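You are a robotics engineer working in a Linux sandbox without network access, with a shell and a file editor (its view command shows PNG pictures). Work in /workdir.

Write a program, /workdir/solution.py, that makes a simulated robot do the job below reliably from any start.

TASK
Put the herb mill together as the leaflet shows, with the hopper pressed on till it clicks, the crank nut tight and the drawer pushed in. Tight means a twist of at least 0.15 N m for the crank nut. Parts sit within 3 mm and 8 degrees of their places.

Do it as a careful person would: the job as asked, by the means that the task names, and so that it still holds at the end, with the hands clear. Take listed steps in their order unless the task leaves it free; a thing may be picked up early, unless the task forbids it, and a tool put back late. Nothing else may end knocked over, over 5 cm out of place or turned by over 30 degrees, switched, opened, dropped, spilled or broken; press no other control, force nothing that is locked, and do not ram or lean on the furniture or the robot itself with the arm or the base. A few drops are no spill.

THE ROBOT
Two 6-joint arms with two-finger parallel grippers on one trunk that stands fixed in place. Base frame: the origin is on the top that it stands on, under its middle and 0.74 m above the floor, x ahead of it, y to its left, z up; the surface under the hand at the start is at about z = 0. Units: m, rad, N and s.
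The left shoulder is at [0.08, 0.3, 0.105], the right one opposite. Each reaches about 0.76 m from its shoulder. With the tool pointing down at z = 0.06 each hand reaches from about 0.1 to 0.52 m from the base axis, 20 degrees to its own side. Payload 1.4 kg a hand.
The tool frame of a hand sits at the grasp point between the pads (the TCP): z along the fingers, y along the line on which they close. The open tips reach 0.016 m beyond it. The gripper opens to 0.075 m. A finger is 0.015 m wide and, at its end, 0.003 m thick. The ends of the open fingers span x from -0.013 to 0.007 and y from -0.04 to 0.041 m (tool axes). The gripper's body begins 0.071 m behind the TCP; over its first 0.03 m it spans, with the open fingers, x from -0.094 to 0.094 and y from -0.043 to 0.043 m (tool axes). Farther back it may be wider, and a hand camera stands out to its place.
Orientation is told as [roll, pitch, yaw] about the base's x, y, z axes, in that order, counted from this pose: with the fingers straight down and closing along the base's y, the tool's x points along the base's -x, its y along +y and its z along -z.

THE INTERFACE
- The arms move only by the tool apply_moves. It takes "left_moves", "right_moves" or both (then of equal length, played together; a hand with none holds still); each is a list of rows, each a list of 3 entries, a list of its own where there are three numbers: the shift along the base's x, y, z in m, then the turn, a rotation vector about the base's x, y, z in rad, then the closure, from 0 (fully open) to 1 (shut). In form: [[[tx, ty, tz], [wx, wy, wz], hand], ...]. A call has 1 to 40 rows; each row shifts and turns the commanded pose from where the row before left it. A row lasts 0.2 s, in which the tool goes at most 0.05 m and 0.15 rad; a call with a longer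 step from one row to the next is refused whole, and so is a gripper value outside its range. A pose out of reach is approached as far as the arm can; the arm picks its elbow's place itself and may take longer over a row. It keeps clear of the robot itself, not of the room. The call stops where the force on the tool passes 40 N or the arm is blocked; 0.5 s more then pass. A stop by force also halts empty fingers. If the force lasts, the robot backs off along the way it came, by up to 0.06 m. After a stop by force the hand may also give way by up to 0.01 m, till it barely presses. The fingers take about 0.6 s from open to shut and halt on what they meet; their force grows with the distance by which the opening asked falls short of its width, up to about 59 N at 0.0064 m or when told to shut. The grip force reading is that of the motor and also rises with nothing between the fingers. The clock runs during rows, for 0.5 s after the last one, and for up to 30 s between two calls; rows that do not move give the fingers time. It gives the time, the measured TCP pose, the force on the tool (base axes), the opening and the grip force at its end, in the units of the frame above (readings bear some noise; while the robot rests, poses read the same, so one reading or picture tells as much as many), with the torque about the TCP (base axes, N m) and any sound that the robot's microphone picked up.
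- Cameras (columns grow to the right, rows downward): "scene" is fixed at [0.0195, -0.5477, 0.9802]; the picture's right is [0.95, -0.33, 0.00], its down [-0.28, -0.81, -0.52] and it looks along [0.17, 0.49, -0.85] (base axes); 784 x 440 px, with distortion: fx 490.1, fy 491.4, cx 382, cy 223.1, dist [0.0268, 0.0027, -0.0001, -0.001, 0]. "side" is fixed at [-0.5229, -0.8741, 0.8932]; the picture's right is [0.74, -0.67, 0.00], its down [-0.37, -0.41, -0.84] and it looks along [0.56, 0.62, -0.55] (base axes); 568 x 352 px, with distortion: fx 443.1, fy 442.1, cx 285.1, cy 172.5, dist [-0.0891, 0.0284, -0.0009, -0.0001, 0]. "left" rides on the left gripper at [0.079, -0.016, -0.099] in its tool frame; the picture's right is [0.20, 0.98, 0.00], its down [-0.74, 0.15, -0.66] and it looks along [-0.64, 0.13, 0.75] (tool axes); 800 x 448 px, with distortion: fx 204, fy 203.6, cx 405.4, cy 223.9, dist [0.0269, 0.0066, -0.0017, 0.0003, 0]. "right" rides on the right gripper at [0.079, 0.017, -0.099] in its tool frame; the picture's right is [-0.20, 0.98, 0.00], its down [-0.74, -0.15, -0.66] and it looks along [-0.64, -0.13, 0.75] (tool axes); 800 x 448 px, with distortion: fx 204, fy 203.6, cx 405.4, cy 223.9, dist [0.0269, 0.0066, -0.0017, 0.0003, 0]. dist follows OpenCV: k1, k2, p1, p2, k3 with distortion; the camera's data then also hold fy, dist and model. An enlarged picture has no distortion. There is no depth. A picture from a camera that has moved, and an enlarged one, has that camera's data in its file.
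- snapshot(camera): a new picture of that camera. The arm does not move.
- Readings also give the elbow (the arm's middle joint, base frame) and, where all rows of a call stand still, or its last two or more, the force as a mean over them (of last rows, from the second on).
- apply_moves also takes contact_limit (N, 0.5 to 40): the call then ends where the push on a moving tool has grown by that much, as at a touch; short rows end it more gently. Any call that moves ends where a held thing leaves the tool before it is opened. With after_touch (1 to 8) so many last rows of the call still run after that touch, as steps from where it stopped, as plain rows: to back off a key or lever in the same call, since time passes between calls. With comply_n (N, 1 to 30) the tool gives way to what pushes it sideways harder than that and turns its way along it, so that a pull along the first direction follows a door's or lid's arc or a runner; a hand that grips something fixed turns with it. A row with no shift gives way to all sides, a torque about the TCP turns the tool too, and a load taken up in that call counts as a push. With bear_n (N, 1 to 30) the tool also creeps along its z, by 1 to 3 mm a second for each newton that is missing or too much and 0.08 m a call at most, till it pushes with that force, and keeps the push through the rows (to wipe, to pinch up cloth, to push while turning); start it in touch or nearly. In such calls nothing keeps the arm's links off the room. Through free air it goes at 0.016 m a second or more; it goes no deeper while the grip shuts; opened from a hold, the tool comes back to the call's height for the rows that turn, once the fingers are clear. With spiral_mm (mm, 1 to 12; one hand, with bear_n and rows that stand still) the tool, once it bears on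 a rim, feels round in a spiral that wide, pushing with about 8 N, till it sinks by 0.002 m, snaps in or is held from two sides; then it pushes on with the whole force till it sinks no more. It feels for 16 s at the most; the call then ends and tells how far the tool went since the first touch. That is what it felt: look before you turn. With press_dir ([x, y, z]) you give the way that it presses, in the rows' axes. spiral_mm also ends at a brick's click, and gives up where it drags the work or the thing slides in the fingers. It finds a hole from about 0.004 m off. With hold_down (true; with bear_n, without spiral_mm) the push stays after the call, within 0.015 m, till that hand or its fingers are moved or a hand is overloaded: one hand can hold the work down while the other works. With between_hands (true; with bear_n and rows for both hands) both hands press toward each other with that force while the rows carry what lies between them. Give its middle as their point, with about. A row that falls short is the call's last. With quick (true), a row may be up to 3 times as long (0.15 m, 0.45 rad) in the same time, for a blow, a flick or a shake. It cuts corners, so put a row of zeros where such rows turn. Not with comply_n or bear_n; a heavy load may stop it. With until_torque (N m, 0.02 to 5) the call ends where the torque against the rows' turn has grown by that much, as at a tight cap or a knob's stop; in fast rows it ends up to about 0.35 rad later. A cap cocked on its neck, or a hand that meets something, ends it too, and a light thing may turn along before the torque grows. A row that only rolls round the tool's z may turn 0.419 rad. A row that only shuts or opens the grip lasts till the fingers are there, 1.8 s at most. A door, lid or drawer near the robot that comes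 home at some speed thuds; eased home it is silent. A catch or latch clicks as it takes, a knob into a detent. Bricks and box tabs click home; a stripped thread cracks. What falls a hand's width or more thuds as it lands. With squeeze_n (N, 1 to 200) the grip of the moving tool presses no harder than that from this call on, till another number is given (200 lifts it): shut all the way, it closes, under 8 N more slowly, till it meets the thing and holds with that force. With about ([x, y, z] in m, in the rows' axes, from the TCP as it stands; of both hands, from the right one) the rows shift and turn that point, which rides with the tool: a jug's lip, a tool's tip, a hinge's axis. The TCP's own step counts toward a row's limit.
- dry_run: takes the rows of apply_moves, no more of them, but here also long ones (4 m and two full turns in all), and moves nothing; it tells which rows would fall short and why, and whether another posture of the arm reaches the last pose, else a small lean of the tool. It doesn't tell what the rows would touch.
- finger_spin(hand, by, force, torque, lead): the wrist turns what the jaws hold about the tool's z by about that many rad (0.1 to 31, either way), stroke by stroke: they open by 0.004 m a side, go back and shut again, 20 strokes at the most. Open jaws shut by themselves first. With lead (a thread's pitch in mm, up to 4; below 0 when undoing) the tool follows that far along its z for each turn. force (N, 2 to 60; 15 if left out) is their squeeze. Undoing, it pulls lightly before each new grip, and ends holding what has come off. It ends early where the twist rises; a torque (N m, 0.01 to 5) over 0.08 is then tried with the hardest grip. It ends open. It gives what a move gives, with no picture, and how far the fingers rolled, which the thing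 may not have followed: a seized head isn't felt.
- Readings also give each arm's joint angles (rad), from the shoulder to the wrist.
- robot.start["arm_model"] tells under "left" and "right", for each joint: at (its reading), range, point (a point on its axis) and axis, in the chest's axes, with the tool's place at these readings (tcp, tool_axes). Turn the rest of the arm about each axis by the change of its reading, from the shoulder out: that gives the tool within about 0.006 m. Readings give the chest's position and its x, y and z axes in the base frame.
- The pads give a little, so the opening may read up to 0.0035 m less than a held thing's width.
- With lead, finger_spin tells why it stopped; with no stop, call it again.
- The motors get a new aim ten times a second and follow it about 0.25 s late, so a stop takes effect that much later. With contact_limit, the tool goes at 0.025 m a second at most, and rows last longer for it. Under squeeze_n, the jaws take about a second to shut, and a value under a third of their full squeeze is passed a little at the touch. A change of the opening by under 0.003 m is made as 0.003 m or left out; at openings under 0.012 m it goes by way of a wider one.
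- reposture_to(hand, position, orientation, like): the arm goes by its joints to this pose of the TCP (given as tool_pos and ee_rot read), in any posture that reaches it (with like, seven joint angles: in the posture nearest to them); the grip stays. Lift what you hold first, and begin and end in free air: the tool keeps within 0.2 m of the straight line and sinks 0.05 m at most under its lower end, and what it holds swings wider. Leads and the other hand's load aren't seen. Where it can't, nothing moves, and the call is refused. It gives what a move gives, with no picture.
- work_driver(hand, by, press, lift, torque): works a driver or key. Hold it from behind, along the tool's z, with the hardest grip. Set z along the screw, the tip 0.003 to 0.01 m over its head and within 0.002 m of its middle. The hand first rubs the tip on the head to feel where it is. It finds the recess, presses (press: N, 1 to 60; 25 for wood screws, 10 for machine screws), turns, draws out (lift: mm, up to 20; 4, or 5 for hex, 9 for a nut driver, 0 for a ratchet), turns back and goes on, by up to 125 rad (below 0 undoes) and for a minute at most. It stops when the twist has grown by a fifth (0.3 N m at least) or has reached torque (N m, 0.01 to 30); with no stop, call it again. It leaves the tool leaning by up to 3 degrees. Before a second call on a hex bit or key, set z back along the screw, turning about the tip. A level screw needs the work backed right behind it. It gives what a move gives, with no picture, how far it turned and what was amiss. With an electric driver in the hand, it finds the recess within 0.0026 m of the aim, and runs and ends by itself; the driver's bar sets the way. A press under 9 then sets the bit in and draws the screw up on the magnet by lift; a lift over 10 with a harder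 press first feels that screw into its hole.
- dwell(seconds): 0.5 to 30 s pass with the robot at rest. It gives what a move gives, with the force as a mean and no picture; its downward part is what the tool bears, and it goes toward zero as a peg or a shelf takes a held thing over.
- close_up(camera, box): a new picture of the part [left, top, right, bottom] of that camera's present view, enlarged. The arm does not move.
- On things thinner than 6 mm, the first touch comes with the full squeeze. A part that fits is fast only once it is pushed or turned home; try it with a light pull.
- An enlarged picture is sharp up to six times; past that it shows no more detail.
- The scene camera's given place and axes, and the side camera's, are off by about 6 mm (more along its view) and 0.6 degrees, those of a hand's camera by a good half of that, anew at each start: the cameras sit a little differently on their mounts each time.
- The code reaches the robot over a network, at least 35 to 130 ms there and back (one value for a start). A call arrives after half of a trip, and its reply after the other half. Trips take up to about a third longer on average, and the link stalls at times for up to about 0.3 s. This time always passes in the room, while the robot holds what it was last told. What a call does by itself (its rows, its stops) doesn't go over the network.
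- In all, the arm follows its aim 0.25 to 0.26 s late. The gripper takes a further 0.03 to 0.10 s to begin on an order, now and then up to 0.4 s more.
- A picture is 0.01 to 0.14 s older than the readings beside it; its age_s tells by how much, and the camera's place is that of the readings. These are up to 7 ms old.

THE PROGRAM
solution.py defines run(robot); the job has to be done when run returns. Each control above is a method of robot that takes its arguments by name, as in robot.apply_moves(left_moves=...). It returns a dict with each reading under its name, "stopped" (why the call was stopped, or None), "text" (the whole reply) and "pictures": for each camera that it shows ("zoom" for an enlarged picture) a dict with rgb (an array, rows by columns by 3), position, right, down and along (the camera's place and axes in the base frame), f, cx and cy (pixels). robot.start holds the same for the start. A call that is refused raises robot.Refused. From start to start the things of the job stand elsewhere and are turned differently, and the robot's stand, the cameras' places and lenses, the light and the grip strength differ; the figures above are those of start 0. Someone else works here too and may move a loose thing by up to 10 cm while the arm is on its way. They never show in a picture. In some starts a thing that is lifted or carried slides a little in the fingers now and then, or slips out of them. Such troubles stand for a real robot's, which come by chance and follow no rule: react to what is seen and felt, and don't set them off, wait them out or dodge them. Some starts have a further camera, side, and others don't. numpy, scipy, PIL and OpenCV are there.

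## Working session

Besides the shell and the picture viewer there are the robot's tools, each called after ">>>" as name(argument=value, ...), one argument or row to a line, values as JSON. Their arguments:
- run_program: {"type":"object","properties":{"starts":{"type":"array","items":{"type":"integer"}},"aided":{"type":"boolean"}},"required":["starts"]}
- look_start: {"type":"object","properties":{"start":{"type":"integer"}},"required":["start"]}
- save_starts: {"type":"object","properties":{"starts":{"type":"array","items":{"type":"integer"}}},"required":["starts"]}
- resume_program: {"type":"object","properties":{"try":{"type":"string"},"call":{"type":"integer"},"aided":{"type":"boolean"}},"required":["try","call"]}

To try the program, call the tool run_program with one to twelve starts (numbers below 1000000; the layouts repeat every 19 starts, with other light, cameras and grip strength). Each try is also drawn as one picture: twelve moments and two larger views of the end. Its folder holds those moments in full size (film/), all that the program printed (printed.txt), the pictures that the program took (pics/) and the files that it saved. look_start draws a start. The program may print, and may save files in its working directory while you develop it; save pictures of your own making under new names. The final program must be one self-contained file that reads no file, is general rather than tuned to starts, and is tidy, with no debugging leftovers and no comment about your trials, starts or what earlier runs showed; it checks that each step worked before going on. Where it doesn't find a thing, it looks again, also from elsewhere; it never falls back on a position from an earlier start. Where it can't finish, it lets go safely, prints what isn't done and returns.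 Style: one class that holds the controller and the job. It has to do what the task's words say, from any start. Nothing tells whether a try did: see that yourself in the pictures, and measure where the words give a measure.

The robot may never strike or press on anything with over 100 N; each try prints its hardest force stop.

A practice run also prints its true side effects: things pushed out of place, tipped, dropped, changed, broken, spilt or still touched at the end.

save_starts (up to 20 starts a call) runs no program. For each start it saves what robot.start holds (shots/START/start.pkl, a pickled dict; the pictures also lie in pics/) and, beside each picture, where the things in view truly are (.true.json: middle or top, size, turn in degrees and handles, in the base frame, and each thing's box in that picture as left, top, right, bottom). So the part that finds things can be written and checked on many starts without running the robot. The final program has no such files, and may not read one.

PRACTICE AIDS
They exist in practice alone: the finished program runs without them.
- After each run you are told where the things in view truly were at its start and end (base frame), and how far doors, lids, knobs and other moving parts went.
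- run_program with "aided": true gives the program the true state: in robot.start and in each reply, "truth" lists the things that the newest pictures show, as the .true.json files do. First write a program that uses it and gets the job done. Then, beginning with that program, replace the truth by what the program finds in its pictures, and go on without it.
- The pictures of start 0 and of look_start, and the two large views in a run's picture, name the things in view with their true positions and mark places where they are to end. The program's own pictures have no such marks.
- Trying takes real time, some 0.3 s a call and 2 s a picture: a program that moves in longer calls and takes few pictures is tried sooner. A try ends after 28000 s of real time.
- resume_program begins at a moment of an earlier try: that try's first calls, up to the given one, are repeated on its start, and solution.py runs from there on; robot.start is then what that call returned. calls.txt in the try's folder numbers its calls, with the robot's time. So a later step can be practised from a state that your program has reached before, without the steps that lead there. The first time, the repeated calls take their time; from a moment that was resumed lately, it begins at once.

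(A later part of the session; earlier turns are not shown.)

>>> run_program(
  starts=[92,94,95,99,100,101,102,104,107,108],
)

```text
start 92: the program ran to its end; ended at 1034 s after 694 calls; force stops 0; side effects: none; picture: runs/048_start92/film.png
truly, at the start (base frame, m): mill base middle [0.382, 0.106, 0.035], turned 74.0 degrees; ring burr middle [0.231, 0.238, 0.02], turned 67.0 degrees; burr spindle middle [0.455, 0.34, 0.064], turned -174.0 degrees; bearing bush middle [0.444, -0.216, 0.018], turned -111.0 degrees; hopper lid middle [0.216, -0.296, 0.019], turned 109.0 degrees; mill crank middle [0.396, -0.341, 0.025], turned 144.0 degrees; mill drawer middle [0.184, 0.401, 0.027], turned -86.0 degrees; mill hopper middle [0.41, 0.488, 0.038], turned -31.0 degrees; crank nut middle [0.469, -0.261, 0.015], turned -63.0 degrees; parts board middle [0.347, -0.21, 0.004], turned -89.0 degrees; parts board middle [0.341, 0.37, 0.009], turned -89.0 degrees; washing tub middle [0.296, -0.685, 0.03], turned -90.0 degrees; leaflet middle [0.605, 0.083, 0.133], turned -89.0 degrees; tea towel middle [0.279, -0.704, 0.028], its own corners [[0.287, -0.605, 0.009], [0.387, -0.648, 0.005], [0.343, -0.704, 0.035], [0.163, -0.696, 0.005]], 17% lying open
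truly, at the end (base frame, m): mill base middle [0.377, 0.103, 0.035], turned 26.0 degrees; ring burr middle [0.372, 0.114, 0.07], turned 27.0 degrees; burr spindle middle [0.372, 0.114, 0.107], turned -72.0 degrees; bearing bush middle [0.372, 0.114, 0.106], turned -84.0 degrees; hopper lid middle [0.372, 0.114, 0.123], turned 96.0 degrees; mill crank middle [0.408, 0.131, 0.152], turned 26.0 degrees; mill drawer middle [0.381, 0.096, 0.031], turned 26.0 degrees; mill hopper middle [0.372, 0.114, 0.088], turned -84.0 degrees; crank nut middle [0.373, 0.115, 0.155], turned 70.0 degrees; parts board middle [0.341, 0.37, 0.009], turned -89.0 degrees; parts board middle [0.347, -0.21, 0.004], turned -89.0 degrees
The mill is put together.

start 94: the program ran to its end; ended at 1180 s after 765 calls; force stops 0; side effects: none; picture: runs/048_start94/film.png
truly, at the start (base frame, m): mill base middle [0.371, 0.096, 0.035], turned 103.0 degrees; ring burr middle [0.308, 0.259, 0.02], turned 102.0 degrees; burr spindle middle [0.313, -0.03, 0.056], turned -159.0 degrees; bearing bush middle [0.202, -0.289, 0.018], turned -115.0 degrees; hopper lid middle [0.19, -0.08, 0.016], turned 12.0 degrees; mill crank middle [0.413, -0.372, 0.025], turned 84.0 degrees; mill drawer middle [0.21, 0.392, 0.027], turned -39.0 degrees; mill hopper middle [0.439, 0.485, 0.038], turned -22.0 degrees; crank nut middle [0.251, -0.264, 0.015], turned -79.0 degrees; parts board middle [0.33, 0.363, 0.009], turned -89.0 degrees; parts board middle [0.344, -0.217, 0.004], turned -89.0 degrees; leaflet middle [0.598, 0.079, 0.133], turned -89.0 degrees; washing tub middle [0.296, -0.685, 0.03], turned -90.0 degrees; tea towel middle [0.279, -0.704, 0.028], its own corners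 [[0.287, -0.605, 0.009], [0.387, -0.648, 0.005], [0.343, -0.704, 0.035], [0.163, -0.696, 0.005]], 17% lying open
truly, at the end (base frame, m): mill base middle [0.363, 0.101, 0.035], turned 141.0 degrees; ring burr middle [0.355, 0.091, 0.07], turned 141.0 degrees; burr spindle middle [0.355, 0.092, 0.107], turned 132.0 degrees; bearing bush middle [0.355, 0.092, 0.106], turned -123.0 degrees; hopper lid middle [0.355, 0.092, 0.123], turned 59.0 degrees; mill crank middle [0.325, 0.117, 0.152], turned 139.0 degrees; mill drawer middle [0.368, 0.108, 0.031], turned 141.0 degrees; mill hopper middle [0.355, 0.091, 0.088], turned -76.0 degrees; crank nut middle [0.354, 0.092, 0.155], turned -77.0 degrees; parts board middle [0.33, 0.363, 0.009], turned -89.0 degrees; parts board middle [0.344, -0.217, 0.004], turned -89.0 degrees; leaflet middle [0.598, 0.079, 0.133], turned -89.0 degrees
Trying to press the hopper on: the hopper doesn't click.
Trying to tighten the nut: the nut isn't where it was.
The mill is put together.

start 95: the program ran to its end; ended at 1161 s after 791 calls; force stops 0; side effects: none; picture: runs/048_start95/film.png
truly, at the start (base frame, m): mill base middle [0.356, -0.025, 0.035], turned -60.0 degrees; ring burr middle [0.2, 0.041, 0.012], turned -126.0 degrees; burr spindle middle [0.13, 0.167, 0.056], turned 5.0 degrees; bearing bush middle [0.327, -0.212, 0.018], turned -63.0 degrees; hopper lid middle [0.378, -0.376, 0.019], turned 75.0 degrees; mill crank middle [0.145, -0.132, 0.017], turned 58.0 degrees; mill drawer middle [0.37, 0.364, 0.027], turned 150.0 degrees; mill hopper middle [0.253, 0.221, 0.038], turned -71.0 degrees; crank nut middle [0.293, -0.415, 0.015], turned -161.0 degrees; parts board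 middle [0.316, 0.277, 0.009], turned -90.0 degrees; parts board middle [0.318, -0.303, 0.004], turned -90.0 degrees; leaflet middle [0.578, -0.012, 0.133], turned -90.0 degrees
truly, at the end (base frame, m): mill base middle [0.356, -0.025, 0.035], turned -60.0 degrees; ring burr middle [0.367, -0.019, 0.07], turned 120.0 degrees; burr spindle middle [0.367, -0.02, 0.107], turned 119.0 degrees; bearing bush middle [0.367, -0.02, 0.106], turned -56.0 degrees; hopper lid middle [0.367, -0.02, 0.123], turned 134.0 degrees; mill crank middle [0.387, -0.053, 0.152], turned -59.0 degrees; mill drawer middle [0.348, -0.029, 0.031], turned -60.0 degrees; mill hopper middle [0.366, -0.019, 0.088], turned -101.0 degrees; crank nut middle [0.367, -0.021, 0.155], turned 8.0 degrees; parts board middle [0.318, -0.303, 0.004], turned -90.0 degrees; parts board middle [0.316, 0.277, 0.009], turned -90.0 degrees
The mill is put together.

start 99: the program ran to its end; ended at 1069 s after 716 calls; force stops 0; side effects: none; picture: runs/048_start99/film.png
truly, at the start (base frame, m): mill base middle [0.375, -0.005, 0.035], turned -22.0 degrees; ring burr middle [0.377, 0.412, 0.019], turned 95.0 degrees; burr spindle middle [0.22, 0.063, 0.056], turned 160.0 degrees; bearing bush middle [0.324, -0.258, 0.018], turned 132.0 degrees; hopper lid middle [0.423, -0.19, 0.019], turned -78.0 degrees; mill crank middle [0.204, -0.287, 0.025], turned 62.0 degrees; mill drawer middle [0.249, 0.26, 0.027], turned 57.0 degrees; mill hopper middle [0.452, 0.265, 0.038], turned 158.0 degrees; crank nut middle [0.401, -0.277, 0.015], turned 68.0 degrees; parts board middle [0.346, 0.258, 0.009], turned -90.0 degrees; parts board middle [0.346, -0.322, 0.004], turned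 -90.0 degrees; leaflet middle [0.607, -0.032, 0.133], turned -90.0 degrees
truly, at the end (base frame, m): mill base middle [0.375, -0.005, 0.035], turned -22.0 degrees; ring burr middle [0.379, 0.006, 0.07], turned -22.0 degrees; burr spindle middle [0.38, 0.005, 0.107], turned 62.0 degrees; bearing bush middle [0.38, 0.005, 0.106], turned 125.0 degrees; hopper lid middle [0.38, 0.005, 0.123], turned -51.0 degrees; mill crank middle [0.417, -0.009, 0.152], turned -20.0 degrees; mill drawer middle [0.372, -0.013, 0.031], turned -22.0 degrees; mill hopper middle [0.379, 0.006, 0.088], turned 118.0 degrees; crank nut middle [0.381, 0.005, 0.155], turned 13.0 degrees; parts board middle [0.346, 0.258, 0.009], turned -90.0 degrees; parts board middle [0.346, -0.322, 0.004], turned -90.0 degrees
The mill is put together.

start 100: the program ran to its end; ended at 1328 s after 812 calls; force stops 0; side effects: none; picture: runs/048_start100/film.png
truly, at the start (base frame, m): mill base middle [0.307, 0.004, 0.035], turned 94.0 degrees; ring burr middle [0.503, 0.291, 0.02], turned -15.0 degrees; burr spindle middle [0.376, 0.155, 0.064], turned -49.0 degrees; bearing bush middle [0.535, -0.29, 0.01], turned 85.0 degrees; hopper lid middle [0.359, -0.237, 0.019], turned 11.0 degrees; mill crank middle [0.215, -0.291, 0.025], turned -25.0 degrees; mill drawer middle [0.303, 0.323, 0.027], turned -157.0 degrees; mill hopper middle [0.562, 0.38, 0.036], turned 91.0 degrees; crank nut middle [0.194, -0.19, 0.015], turned -97.0 degrees; parts board middle [0.375, 0.285, 0.009], turned -94.0 degrees; parts board middle [0.332, -0.293, 0.004], turned -94.0 degrees; leaflet middle [0.614, -0.023, 0.133], turned -94.0 degrees
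truly, at the end (base frame, m): mill base middle [0.307, 0.004, 0.035], turned 94.0 degrees; ring burr middle [0.295, 0.004, 0.07], turned -86.0 degrees; burr spindle middle [0.294, 0.003, 0.107], turned -76.0 degrees; bearing bush middle [0.294, 0.003, 0.106], turned 50.0 degrees; hopper lid middle [0.295, 0.003, 0.123], turned 49.0 degrees; mill crank middle [0.256, -0.006, 0.15], turned -166.0 degrees; mill drawer middle [0.303, 0.323, 0.027], turned -157.0 degrees; mill hopper middle [0.295, 0.004, 0.088], turned 40.0 degrees; crank nut middle [0.246, -0.106, 0.007], turned 40.0 degrees; parts board middle [0.332, -0.293, 0.004], turned -94.0 degrees; parts board middle [0.375, 0.285, 0.009], turned -94.0 degrees
Trying to fit the bush: the bush isn't well in the hand.
Trying to fit the bush: the right arm was stopped in row 7 (right hand): the held thing left the tool; the commanded pose is now the measured one.
Trying to fit the crank: the crank won't go in.
Trying to fit the nut: the left arm was stopped in row 6 (left hand): the held thing left the tool; the commanded pose is now the measured one.
Trying to fit the nut: no hand can get the nut to its seat.
Trying to fit the nut: no hand can get the nut to its seat.
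Trying to fit the nut: no hand can get the nut to its seat.
Trying to fit the nut: no hand can get the nut to its seat.
Trying to fit the nut: no hand can get the nut to its seat.
Not done: fit the nut, tighten the nut, keep the hopper pressed on, fit the drawer, push the drawer in, set the spindle upright, keep the hopper pressed on.

start 101: the program ran to its end; ended at 1272 s after 648 calls; force stops 0; side effects: none; picture: runs/048_start101/film.png
truly, at the start (base frame, m): mill base middle [0.342, -0.013, 0.035], turned -114.0 degrees; ring burr middle [0.354, 0.164, 0.02], turned 64.0 degrees; burr spindle middle [0.417, 0.419, 0.064], turned 78.0 degrees; bearing bush middle [0.286, -0.3, 0.018], turned -165.0 degrees; hopper lid middle [0.42, -0.194, 0.019], turned 41.0 degrees; mill crank middle [0.407, -0.386, 0.025], turned -85.0 degrees; mill drawer middle [0.202, 0.226, 0.027], turned -20.0 degrees; mill hopper middle [0.511, 0.383, 0.036], turned -164.0 degrees; crank nut middle [0.479, -0.384, 0.015], turned -102.0 degrees; parts board middle [0.361, -0.305, 0.004], turned -87.0 degrees; parts board middle [0.336, 0.275, 0.009], turned -88.0 degrees; leaflet middle [0.61, -0.003, 0.133], turned -87.0 degrees
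truly, at the end (base frame, m): mill base middle [0.342, -0.013, 0.035], turned -114.0 degrees; ring burr middle [0.353, -0.017, 0.07], turned 66.0 degrees; burr spindle middle [0.358, -0.015, 0.106], turned 21.0 degrees; bearing bush middle [0.286, -0.3, 0.018], turned -165.0 degrees; hopper lid middle [0.42, -0.194, 0.019], turned 41.0 degrees; mill crank middle [0.407, -0.386, 0.025], turned -85.0 degrees; mill drawer middle [0.202, 0.226, 0.027], turned -20.0 degrees; mill hopper middle [0.575, 0.227, 0.032], turned 176.0 degrees; crank nut middle [0.479, -0.384, 0.015], turned -102.0 degrees; parts board middle [0.361, -0.305, 0.004], turned -87.0 degrees; parts board middle [0.336, 0.275, 0.009], turned -88.0 degrees
Trying to fit the hopper: the hopper isn't where it was.
Trying to fit the hopper: the left arm was stopped in row 10 (left hand): the held thing left the tool; the commanded pose is now the measured one.
Trying to fit the hopper: there is no sign of the hopper.
Trying to fit the hopper: there is no sign of the hopper.
Trying to fit the hopper: there is no sign of the hopper.
Trying to fit the hopper: there is no sign of the hopper.
Not done: fit the hopper, press the hopper on, fit the bush, fit the lid, fit the crank, fit the nut, tighten the nut, keep the hopper pressed on, fit the drawer, push the drawer in, set the spindle upright, keep the hopper pressed on.

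start 102: the program ran to its end; ended at 1287 s after 842 calls; force stops 0; side effects: none; picture: runs/048_start102/film.png
truly, at the start (base frame, m): mill base middle [0.341, -0.026, 0.035], turned 52.0 degrees; ring burr middle [0.425, 0.23, 0.02], turned 111.0 degrees; burr spindle middle [0.208, 0.227, 0.064], turned -129.0 degrees; bearing bush middle [0.173, -0.336, 0.018], turned 60.0 degrees; hopper lid middle [0.497, -0.423, 0.017], turned -31.0 degrees; mill crank middle [0.298, -0.46, 0.027], turned -79.0 degrees; mill drawer middle [0.253, 0.372, 0.027], turned 162.0 degrees; mill hopper middle [0.448, 0.349, 0.038], turned -173.0 degrees; crank nut middle [0.369, -0.234, 0.015], turned 34.0 degrees; parts board middle [0.358, 0.262, 0.009], turned -93.0 degrees; parts board middle [0.327, -0.318, 0.004], turned -93.0 degrees; washing tub middle [0.296, -0.785, 0.03], turned -90.0 degrees; tea towel middle [0.279, -0.804, 0.028], its own corners [[0.287, -0.705, 0.009], [0.387, -0.748, 0.005], [0.343, -0.804, 0.035], [0.163, -0.796, 0.005]], 17% lying open; leaflet middle [0.604, -0.042, 0.133], turned -93.0 degrees
truly, at the end (base frame, m): mill base middle [0.248, -0.026, 0.035], turned 55.0 degrees; ring burr middle [0.238, -0.019, 0.07], turned 56.0 degrees; burr spindle middle [0.238, -0.019, 0.107], turned -128.0 degrees; bearing bush middle [0.238, -0.019, 0.106], turned -7.0 degrees; hopper lid middle [0.238, -0.019, 0.123], turned 64.0 degrees; mill crank middle [0.258, 0.014, 0.153], turned 59.0 degrees; mill drawer middle [0.255, -0.03, 0.031], turned 55.0 degrees; mill hopper middle [0.238, -0.019, 0.088], turned 128.0 degrees; crank nut middle [0.238, -0.018, 0.155], turned 69.0 degrees; parts board middle [0.327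, -0.318, 0.004], turned -93.0 degrees; parts board middle [0.358, 0.262, 0.009], turned -93.0 degrees
Trying to fit the ring: the base isn't where it was.
Trying to fit the bush: the bush can't be seated with this grip.
The mill is put together.

start 104: the program ran to its end; ended at 1312 s after 838 calls; force stops 0; side effects: none; picture: runs/048_start104/film.png
truly, at the start (base frame, m): mill base middle [0.362, 0.161, 0.035], turned 159.0 degrees; ring burr middle [0.386, 0.352, 0.02], turned -49.0 degrees; burr spindle middle [0.221, 0.257, 0.056], turned -163.0 degrees; bearing bush middle [0.206, 0.114, 0.01], turned -115.0 degrees; hopper lid middle [0.475, -0.232, 0.019], turned -14.0 degrees; mill crank middle [0.202, -0.184, 0.025], turned 169.0 degrees; mill drawer middle [0.211, 0.385, 0.027], turned -19.0 degrees; mill hopper middle [0.29, 0.565, 0.038], turned 151.0 degrees; crank nut middle [0.193, -0.077, 0.015], turned 53.0 degrees; parts board middle [0.377, 0.46, 0.009], turned -92.0 degrees; parts board middle [0.356, -0.119, 0.004], turned -92.0 degrees; leaflet middle [0.628, 0.161, 0.133], turned -92.0 degrees; washing tub middle [0.296, -0.585, 0.03], turned -90.0 degrees; tea towel middle [0.279, -0.604, 0.028], its own corners [[0.287, -0.505, 0.009], [0.387, -0.548, 0.005], [0.343, -0.604, 0.035], [0.163, -0.596, 0.005]], 17% lying open
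truly, at the end (base frame, m): mill base middle [0.362, 0.161, 0.035], turned 159.0 degrees; ring burr middle [0.358, 0.151, 0.07], turned -22.0 degrees; burr spindle middle [0.357, 0.15, 0.107], turned -113.0 degrees; bearing bush middle [0.357, 0.15, 0.106], turned -110.0 degrees; hopper lid middle [0.358, 0.15, 0.123], turned 5.0 degrees; mill crank middle [0.321, 0.163, 0.152], turned 160.0 degrees; mill drawer middle [0.366, 0.169, 0.031], turned 159.0 degrees; mill hopper middle [0.358, 0.15, 0.088], turned 70.0 degrees; crank nut middle [0.357, 0.15, 0.155], turned 13.0 degrees; parts board middle [0.377, 0.46, 0.009], turned -92.0 degrees; parts board middle [0.356, -0.119, 0.004], turned -92.0 degrees; washing tub middle [0.296, -0.585, 0.03], turned -90.0 degrees; tea towel middle [0.279, -0.604, 0.028], its own corners [[0.287, -0.505, 0.009], [0.387, -0.548, 0.005], [0.343, -0.604, 0.035], [0.163, -0.596, 0.005]], 17% lying open; leaflet middle [0.628, 0.161, 0.133], turned -92.0 degrees
The mill is put together.

start 107: the program ran to its end; ended at 1249 s after 818 calls; force stops 0; side effects: none; picture: runs/048_start107/film.png
truly, at the start (base frame, m): mill base middle [0.34, 0.043, 0.035], turned -18.0 degrees; ring burr middle [0.358, 0.212, 0.02], turned -16.0 degrees; burr spindle middle [0.251, 0.429, 0.064], turned 47.0 degrees; bearing bush middle [0.353, -0.055, 0.01], turned 127.0 degrees; hopper lid middle [0.428, -0.21, 0.019], turned 137.0 degrees; mill crank middle [0.2, -0.187, 0.025], turned 109.0 degrees; mill drawer middle [0.507, 0.49, 0.027], turned 67.0 degrees; mill hopper middle [0.505, 0.361, 0.038], turned -171.0 degrees; crank nut middle [0.219, -0.277, 0.015], turned -83.0 degrees; parts board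 middle [0.346, -0.238, 0.004], turned -92.0 degrees; parts board middle [0.371, 0.342, 0.009], turned -92.0 degrees; leaflet middle [0.62, 0.041, 0.133], turned -92.0 degrees; washing tub middle [0.296, -0.685, 0.03], turned -90.0 degrees; tea towel middle [0.279, -0.704, 0.028], its own corners [[0.287, -0.605, 0.009], [0.387, -0.648, 0.005], [0.343, -0.704, 0.035], [0.163, -0.696, 0.005]], 17% lying open
truly, at the end (base frame, m): mill base middle [0.34, 0.043, 0.035], turned -18.0 degrees; ring burr middle [0.343, 0.054, 0.07], turned -17.0 degrees; burr spindle middle [0.345, 0.055, 0.107], turned 162.0 degrees; bearing bush middle [0.344, 0.055, 0.106], turned 2.0 degrees; hopper lid middle [0.344, 0.055, 0.123], turned 180.0 degrees; mill crank middle [0.383, 0.046, 0.152], turned -13.0 degrees; mill drawer middle [0.338, 0.035, 0.031], turned -18.0 degrees; mill hopper middle [0.344, 0.055, 0.088], turned 138.0 degrees; crank nut middle [0.346, 0.054, 0.155], turned 153.0 degrees; parts board middle [0.346, -0.238, 0.004], turned -92.0 degrees; parts board middle [0.371, 0.342, 0.009], turned -92.0 degrees
Trying to fit the spindle: the spindle can't be seated with this grip.
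The mill is put together.

start 108: the program ran to its end; ended at 531 s after 317 calls; force stops 0; side effects: none; picture: runs/048_start108/film.png
truly, at the start (base frame, m): mill base middle [0.373, 0.257, 0.035], turned -88.0 degrees; ring burr middle [0.263, 0.638, 0.02], turned 75.0 degrees; burr spindle middle [0.259, 0.378, 0.056], turned -27.0 degrees; bearing bush middle [0.169, 0.117, 0.018], turned 51.0 degrees; hopper lid middle [0.366, 0.065, 0.019], turned 9.0 degrees; mill crank middle [0.414, -0.043, 0.025], turned -138.0 degrees; mill drawer middle [0.162, 0.652, 0.027], turned -164.0 degrees; mill hopper middle [0.461, 0.594, 0.038], turned 174.0 degrees; crank nut middle [0.193, -0.083, 0.015], turned -14.0 degrees; leaflet middle [0.578, 0.281, 0.133], turned -91.0 degrees; washing tub middle [0.296, -0.485, 0.03], turned -90.0 degrees; tea towel middle [0.279, -0.504, 0.028], its own corners [[0.287, -0.405, 0.009], [0.387, -0.448, 0.005], [0.343, -0.504, 0.035], [0.163, -0.496, 0.005]], 17% lying open; parts board middle [0.32, 0.574, 0.009], turned -91.0 degrees; parts board middle [0.314, -0.006, 0.004], turned -91.0 degrees
truly, at the end (base frame, m): mill base middle [0.38, 0.221, 0.035], turned -99.0 degrees; ring burr middle [0.392, 0.219, 0.07], turned 81.0 degrees; burr spindle middle [0.381, 0.164, 0.085], turned 1.0 degrees; bearing bush middle [0.17, 0.114, 0.018], turned 49.0 degrees; hopper lid middle [0.365, 0.059, 0.019], turned 7.0 degrees; mill crank middle [0.412, -0.048, 0.025], turned -139.0 degrees; mill drawer middle [0.162, 0.652, 0.027], turned -164.0 degrees; mill hopper middle [0.353, 0.09, 0.045], turned -99.0 degrees; crank nut middle [0.191, -0.086, 0.015], turned -15.0 degrees; tea towel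 middle [0.279, -0.504, 0.028], its own corners [[0.287, -0.405, 0.009], [0.387, -0.448, 0.005], [0.343, -0.504, 0.035], [0.163, -0.496, 0.005]], 17% lying open; washing tub middle [0.296, -0.485, 0.03], turned -90.0 degrees; leaflet middle [0.579, 0.281, 0.133], turned -90.0 degrees; parts board middle [0.32, 0.574, 0.009], turned -91.0 degrees; parts board middle [0.311, -0.014, 0.004], turned -92.0 degrees
Trying to fit the hopper: the hopper won't go in.
Trying to fit the hopper: the hopper isn't where it was.
Trying to fit the hopper: no hand can get the hopper to its seat.
Trying to fit the hopper: no hand can get the hopper to its seat.
Trying to fit the hopper: no hand can get the hopper to its seat.
Trying to fit the hopper: no hand can get the hopper to its seat.
Not done: fit the hopper, press the hopper on, fit the bush, fit the lid, fit the crank, fit the nut, tighten the nut, keep the hopper pressed on, fit the drawer, push the drawer in, set the spindle upright, keep the hopper pressed on.
```

```bash
cd /workdir; ls; wc -l src/*; cat lg.sh; ls runs | tail -15
```

```text
__pycache__
arm0.pkl
arm0.py
arm10.pkl
arm8.pkl
build.py
core.py
dev_tail.py
ed.py
exp
lg.sh
lib.py
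m_arm.py
m_arm2.py
m_arm3.py
m_base.py
m_parts.py
mock.py
mont.py
off.py
ov.py
pics
room.py
runs
shapes0.py
shapes1.py
shots
solution.py
src
start0
t1.py
t2.py
t3.py
t_crank.py
t_dims.py
t_e.py
t_fingers.py
t_lag.py
t_lay.py
t_match.py
t_nut.py
t_ortho.py
t_plan.py
t_plan2.py
t_scan.py
t_shank.py
t_sweep.py
t_tight.py
t_tmp.py
t_wb.py
v
vis.py
   201 src/a_geometry.py
   287 src/b_shapes.py
   272 src/c_vision.py
   112 src/d_search.py
   104 src/e_parts.py
   129 src/f_state.py
   226 src/g_motion.py
   255 src/h_looking.py
   351 src/i_handling.py
   130 src/j_nut.py
   150 src/k_job.py
  2217 total
#!/bin/bash
# lg.sh RUN_K [regex to keep] [from] [to]
d=runs/${1%_*}_start${1#*_}; awk -v a=${3:-0} -v b=${4:-99999} '$1>=a && $1<=b' $d/log.txt | grep -E "${2:-.}" | sed "s/{.pace.: 0\.[0-9]*}//; s/{.pace.: 0\.[0-9]*, /{/; s/  */ /g; s/\[ /[/g; s/ \]/]/g" | cut -c1-${W:-190}
047_start87
047_start90
047_start91
047_start92
047_start93
048_start100
048_start101
048_start102
048_start104
048_start107
048_start108
048_start92
048_start94
048_start95
048_start99
```

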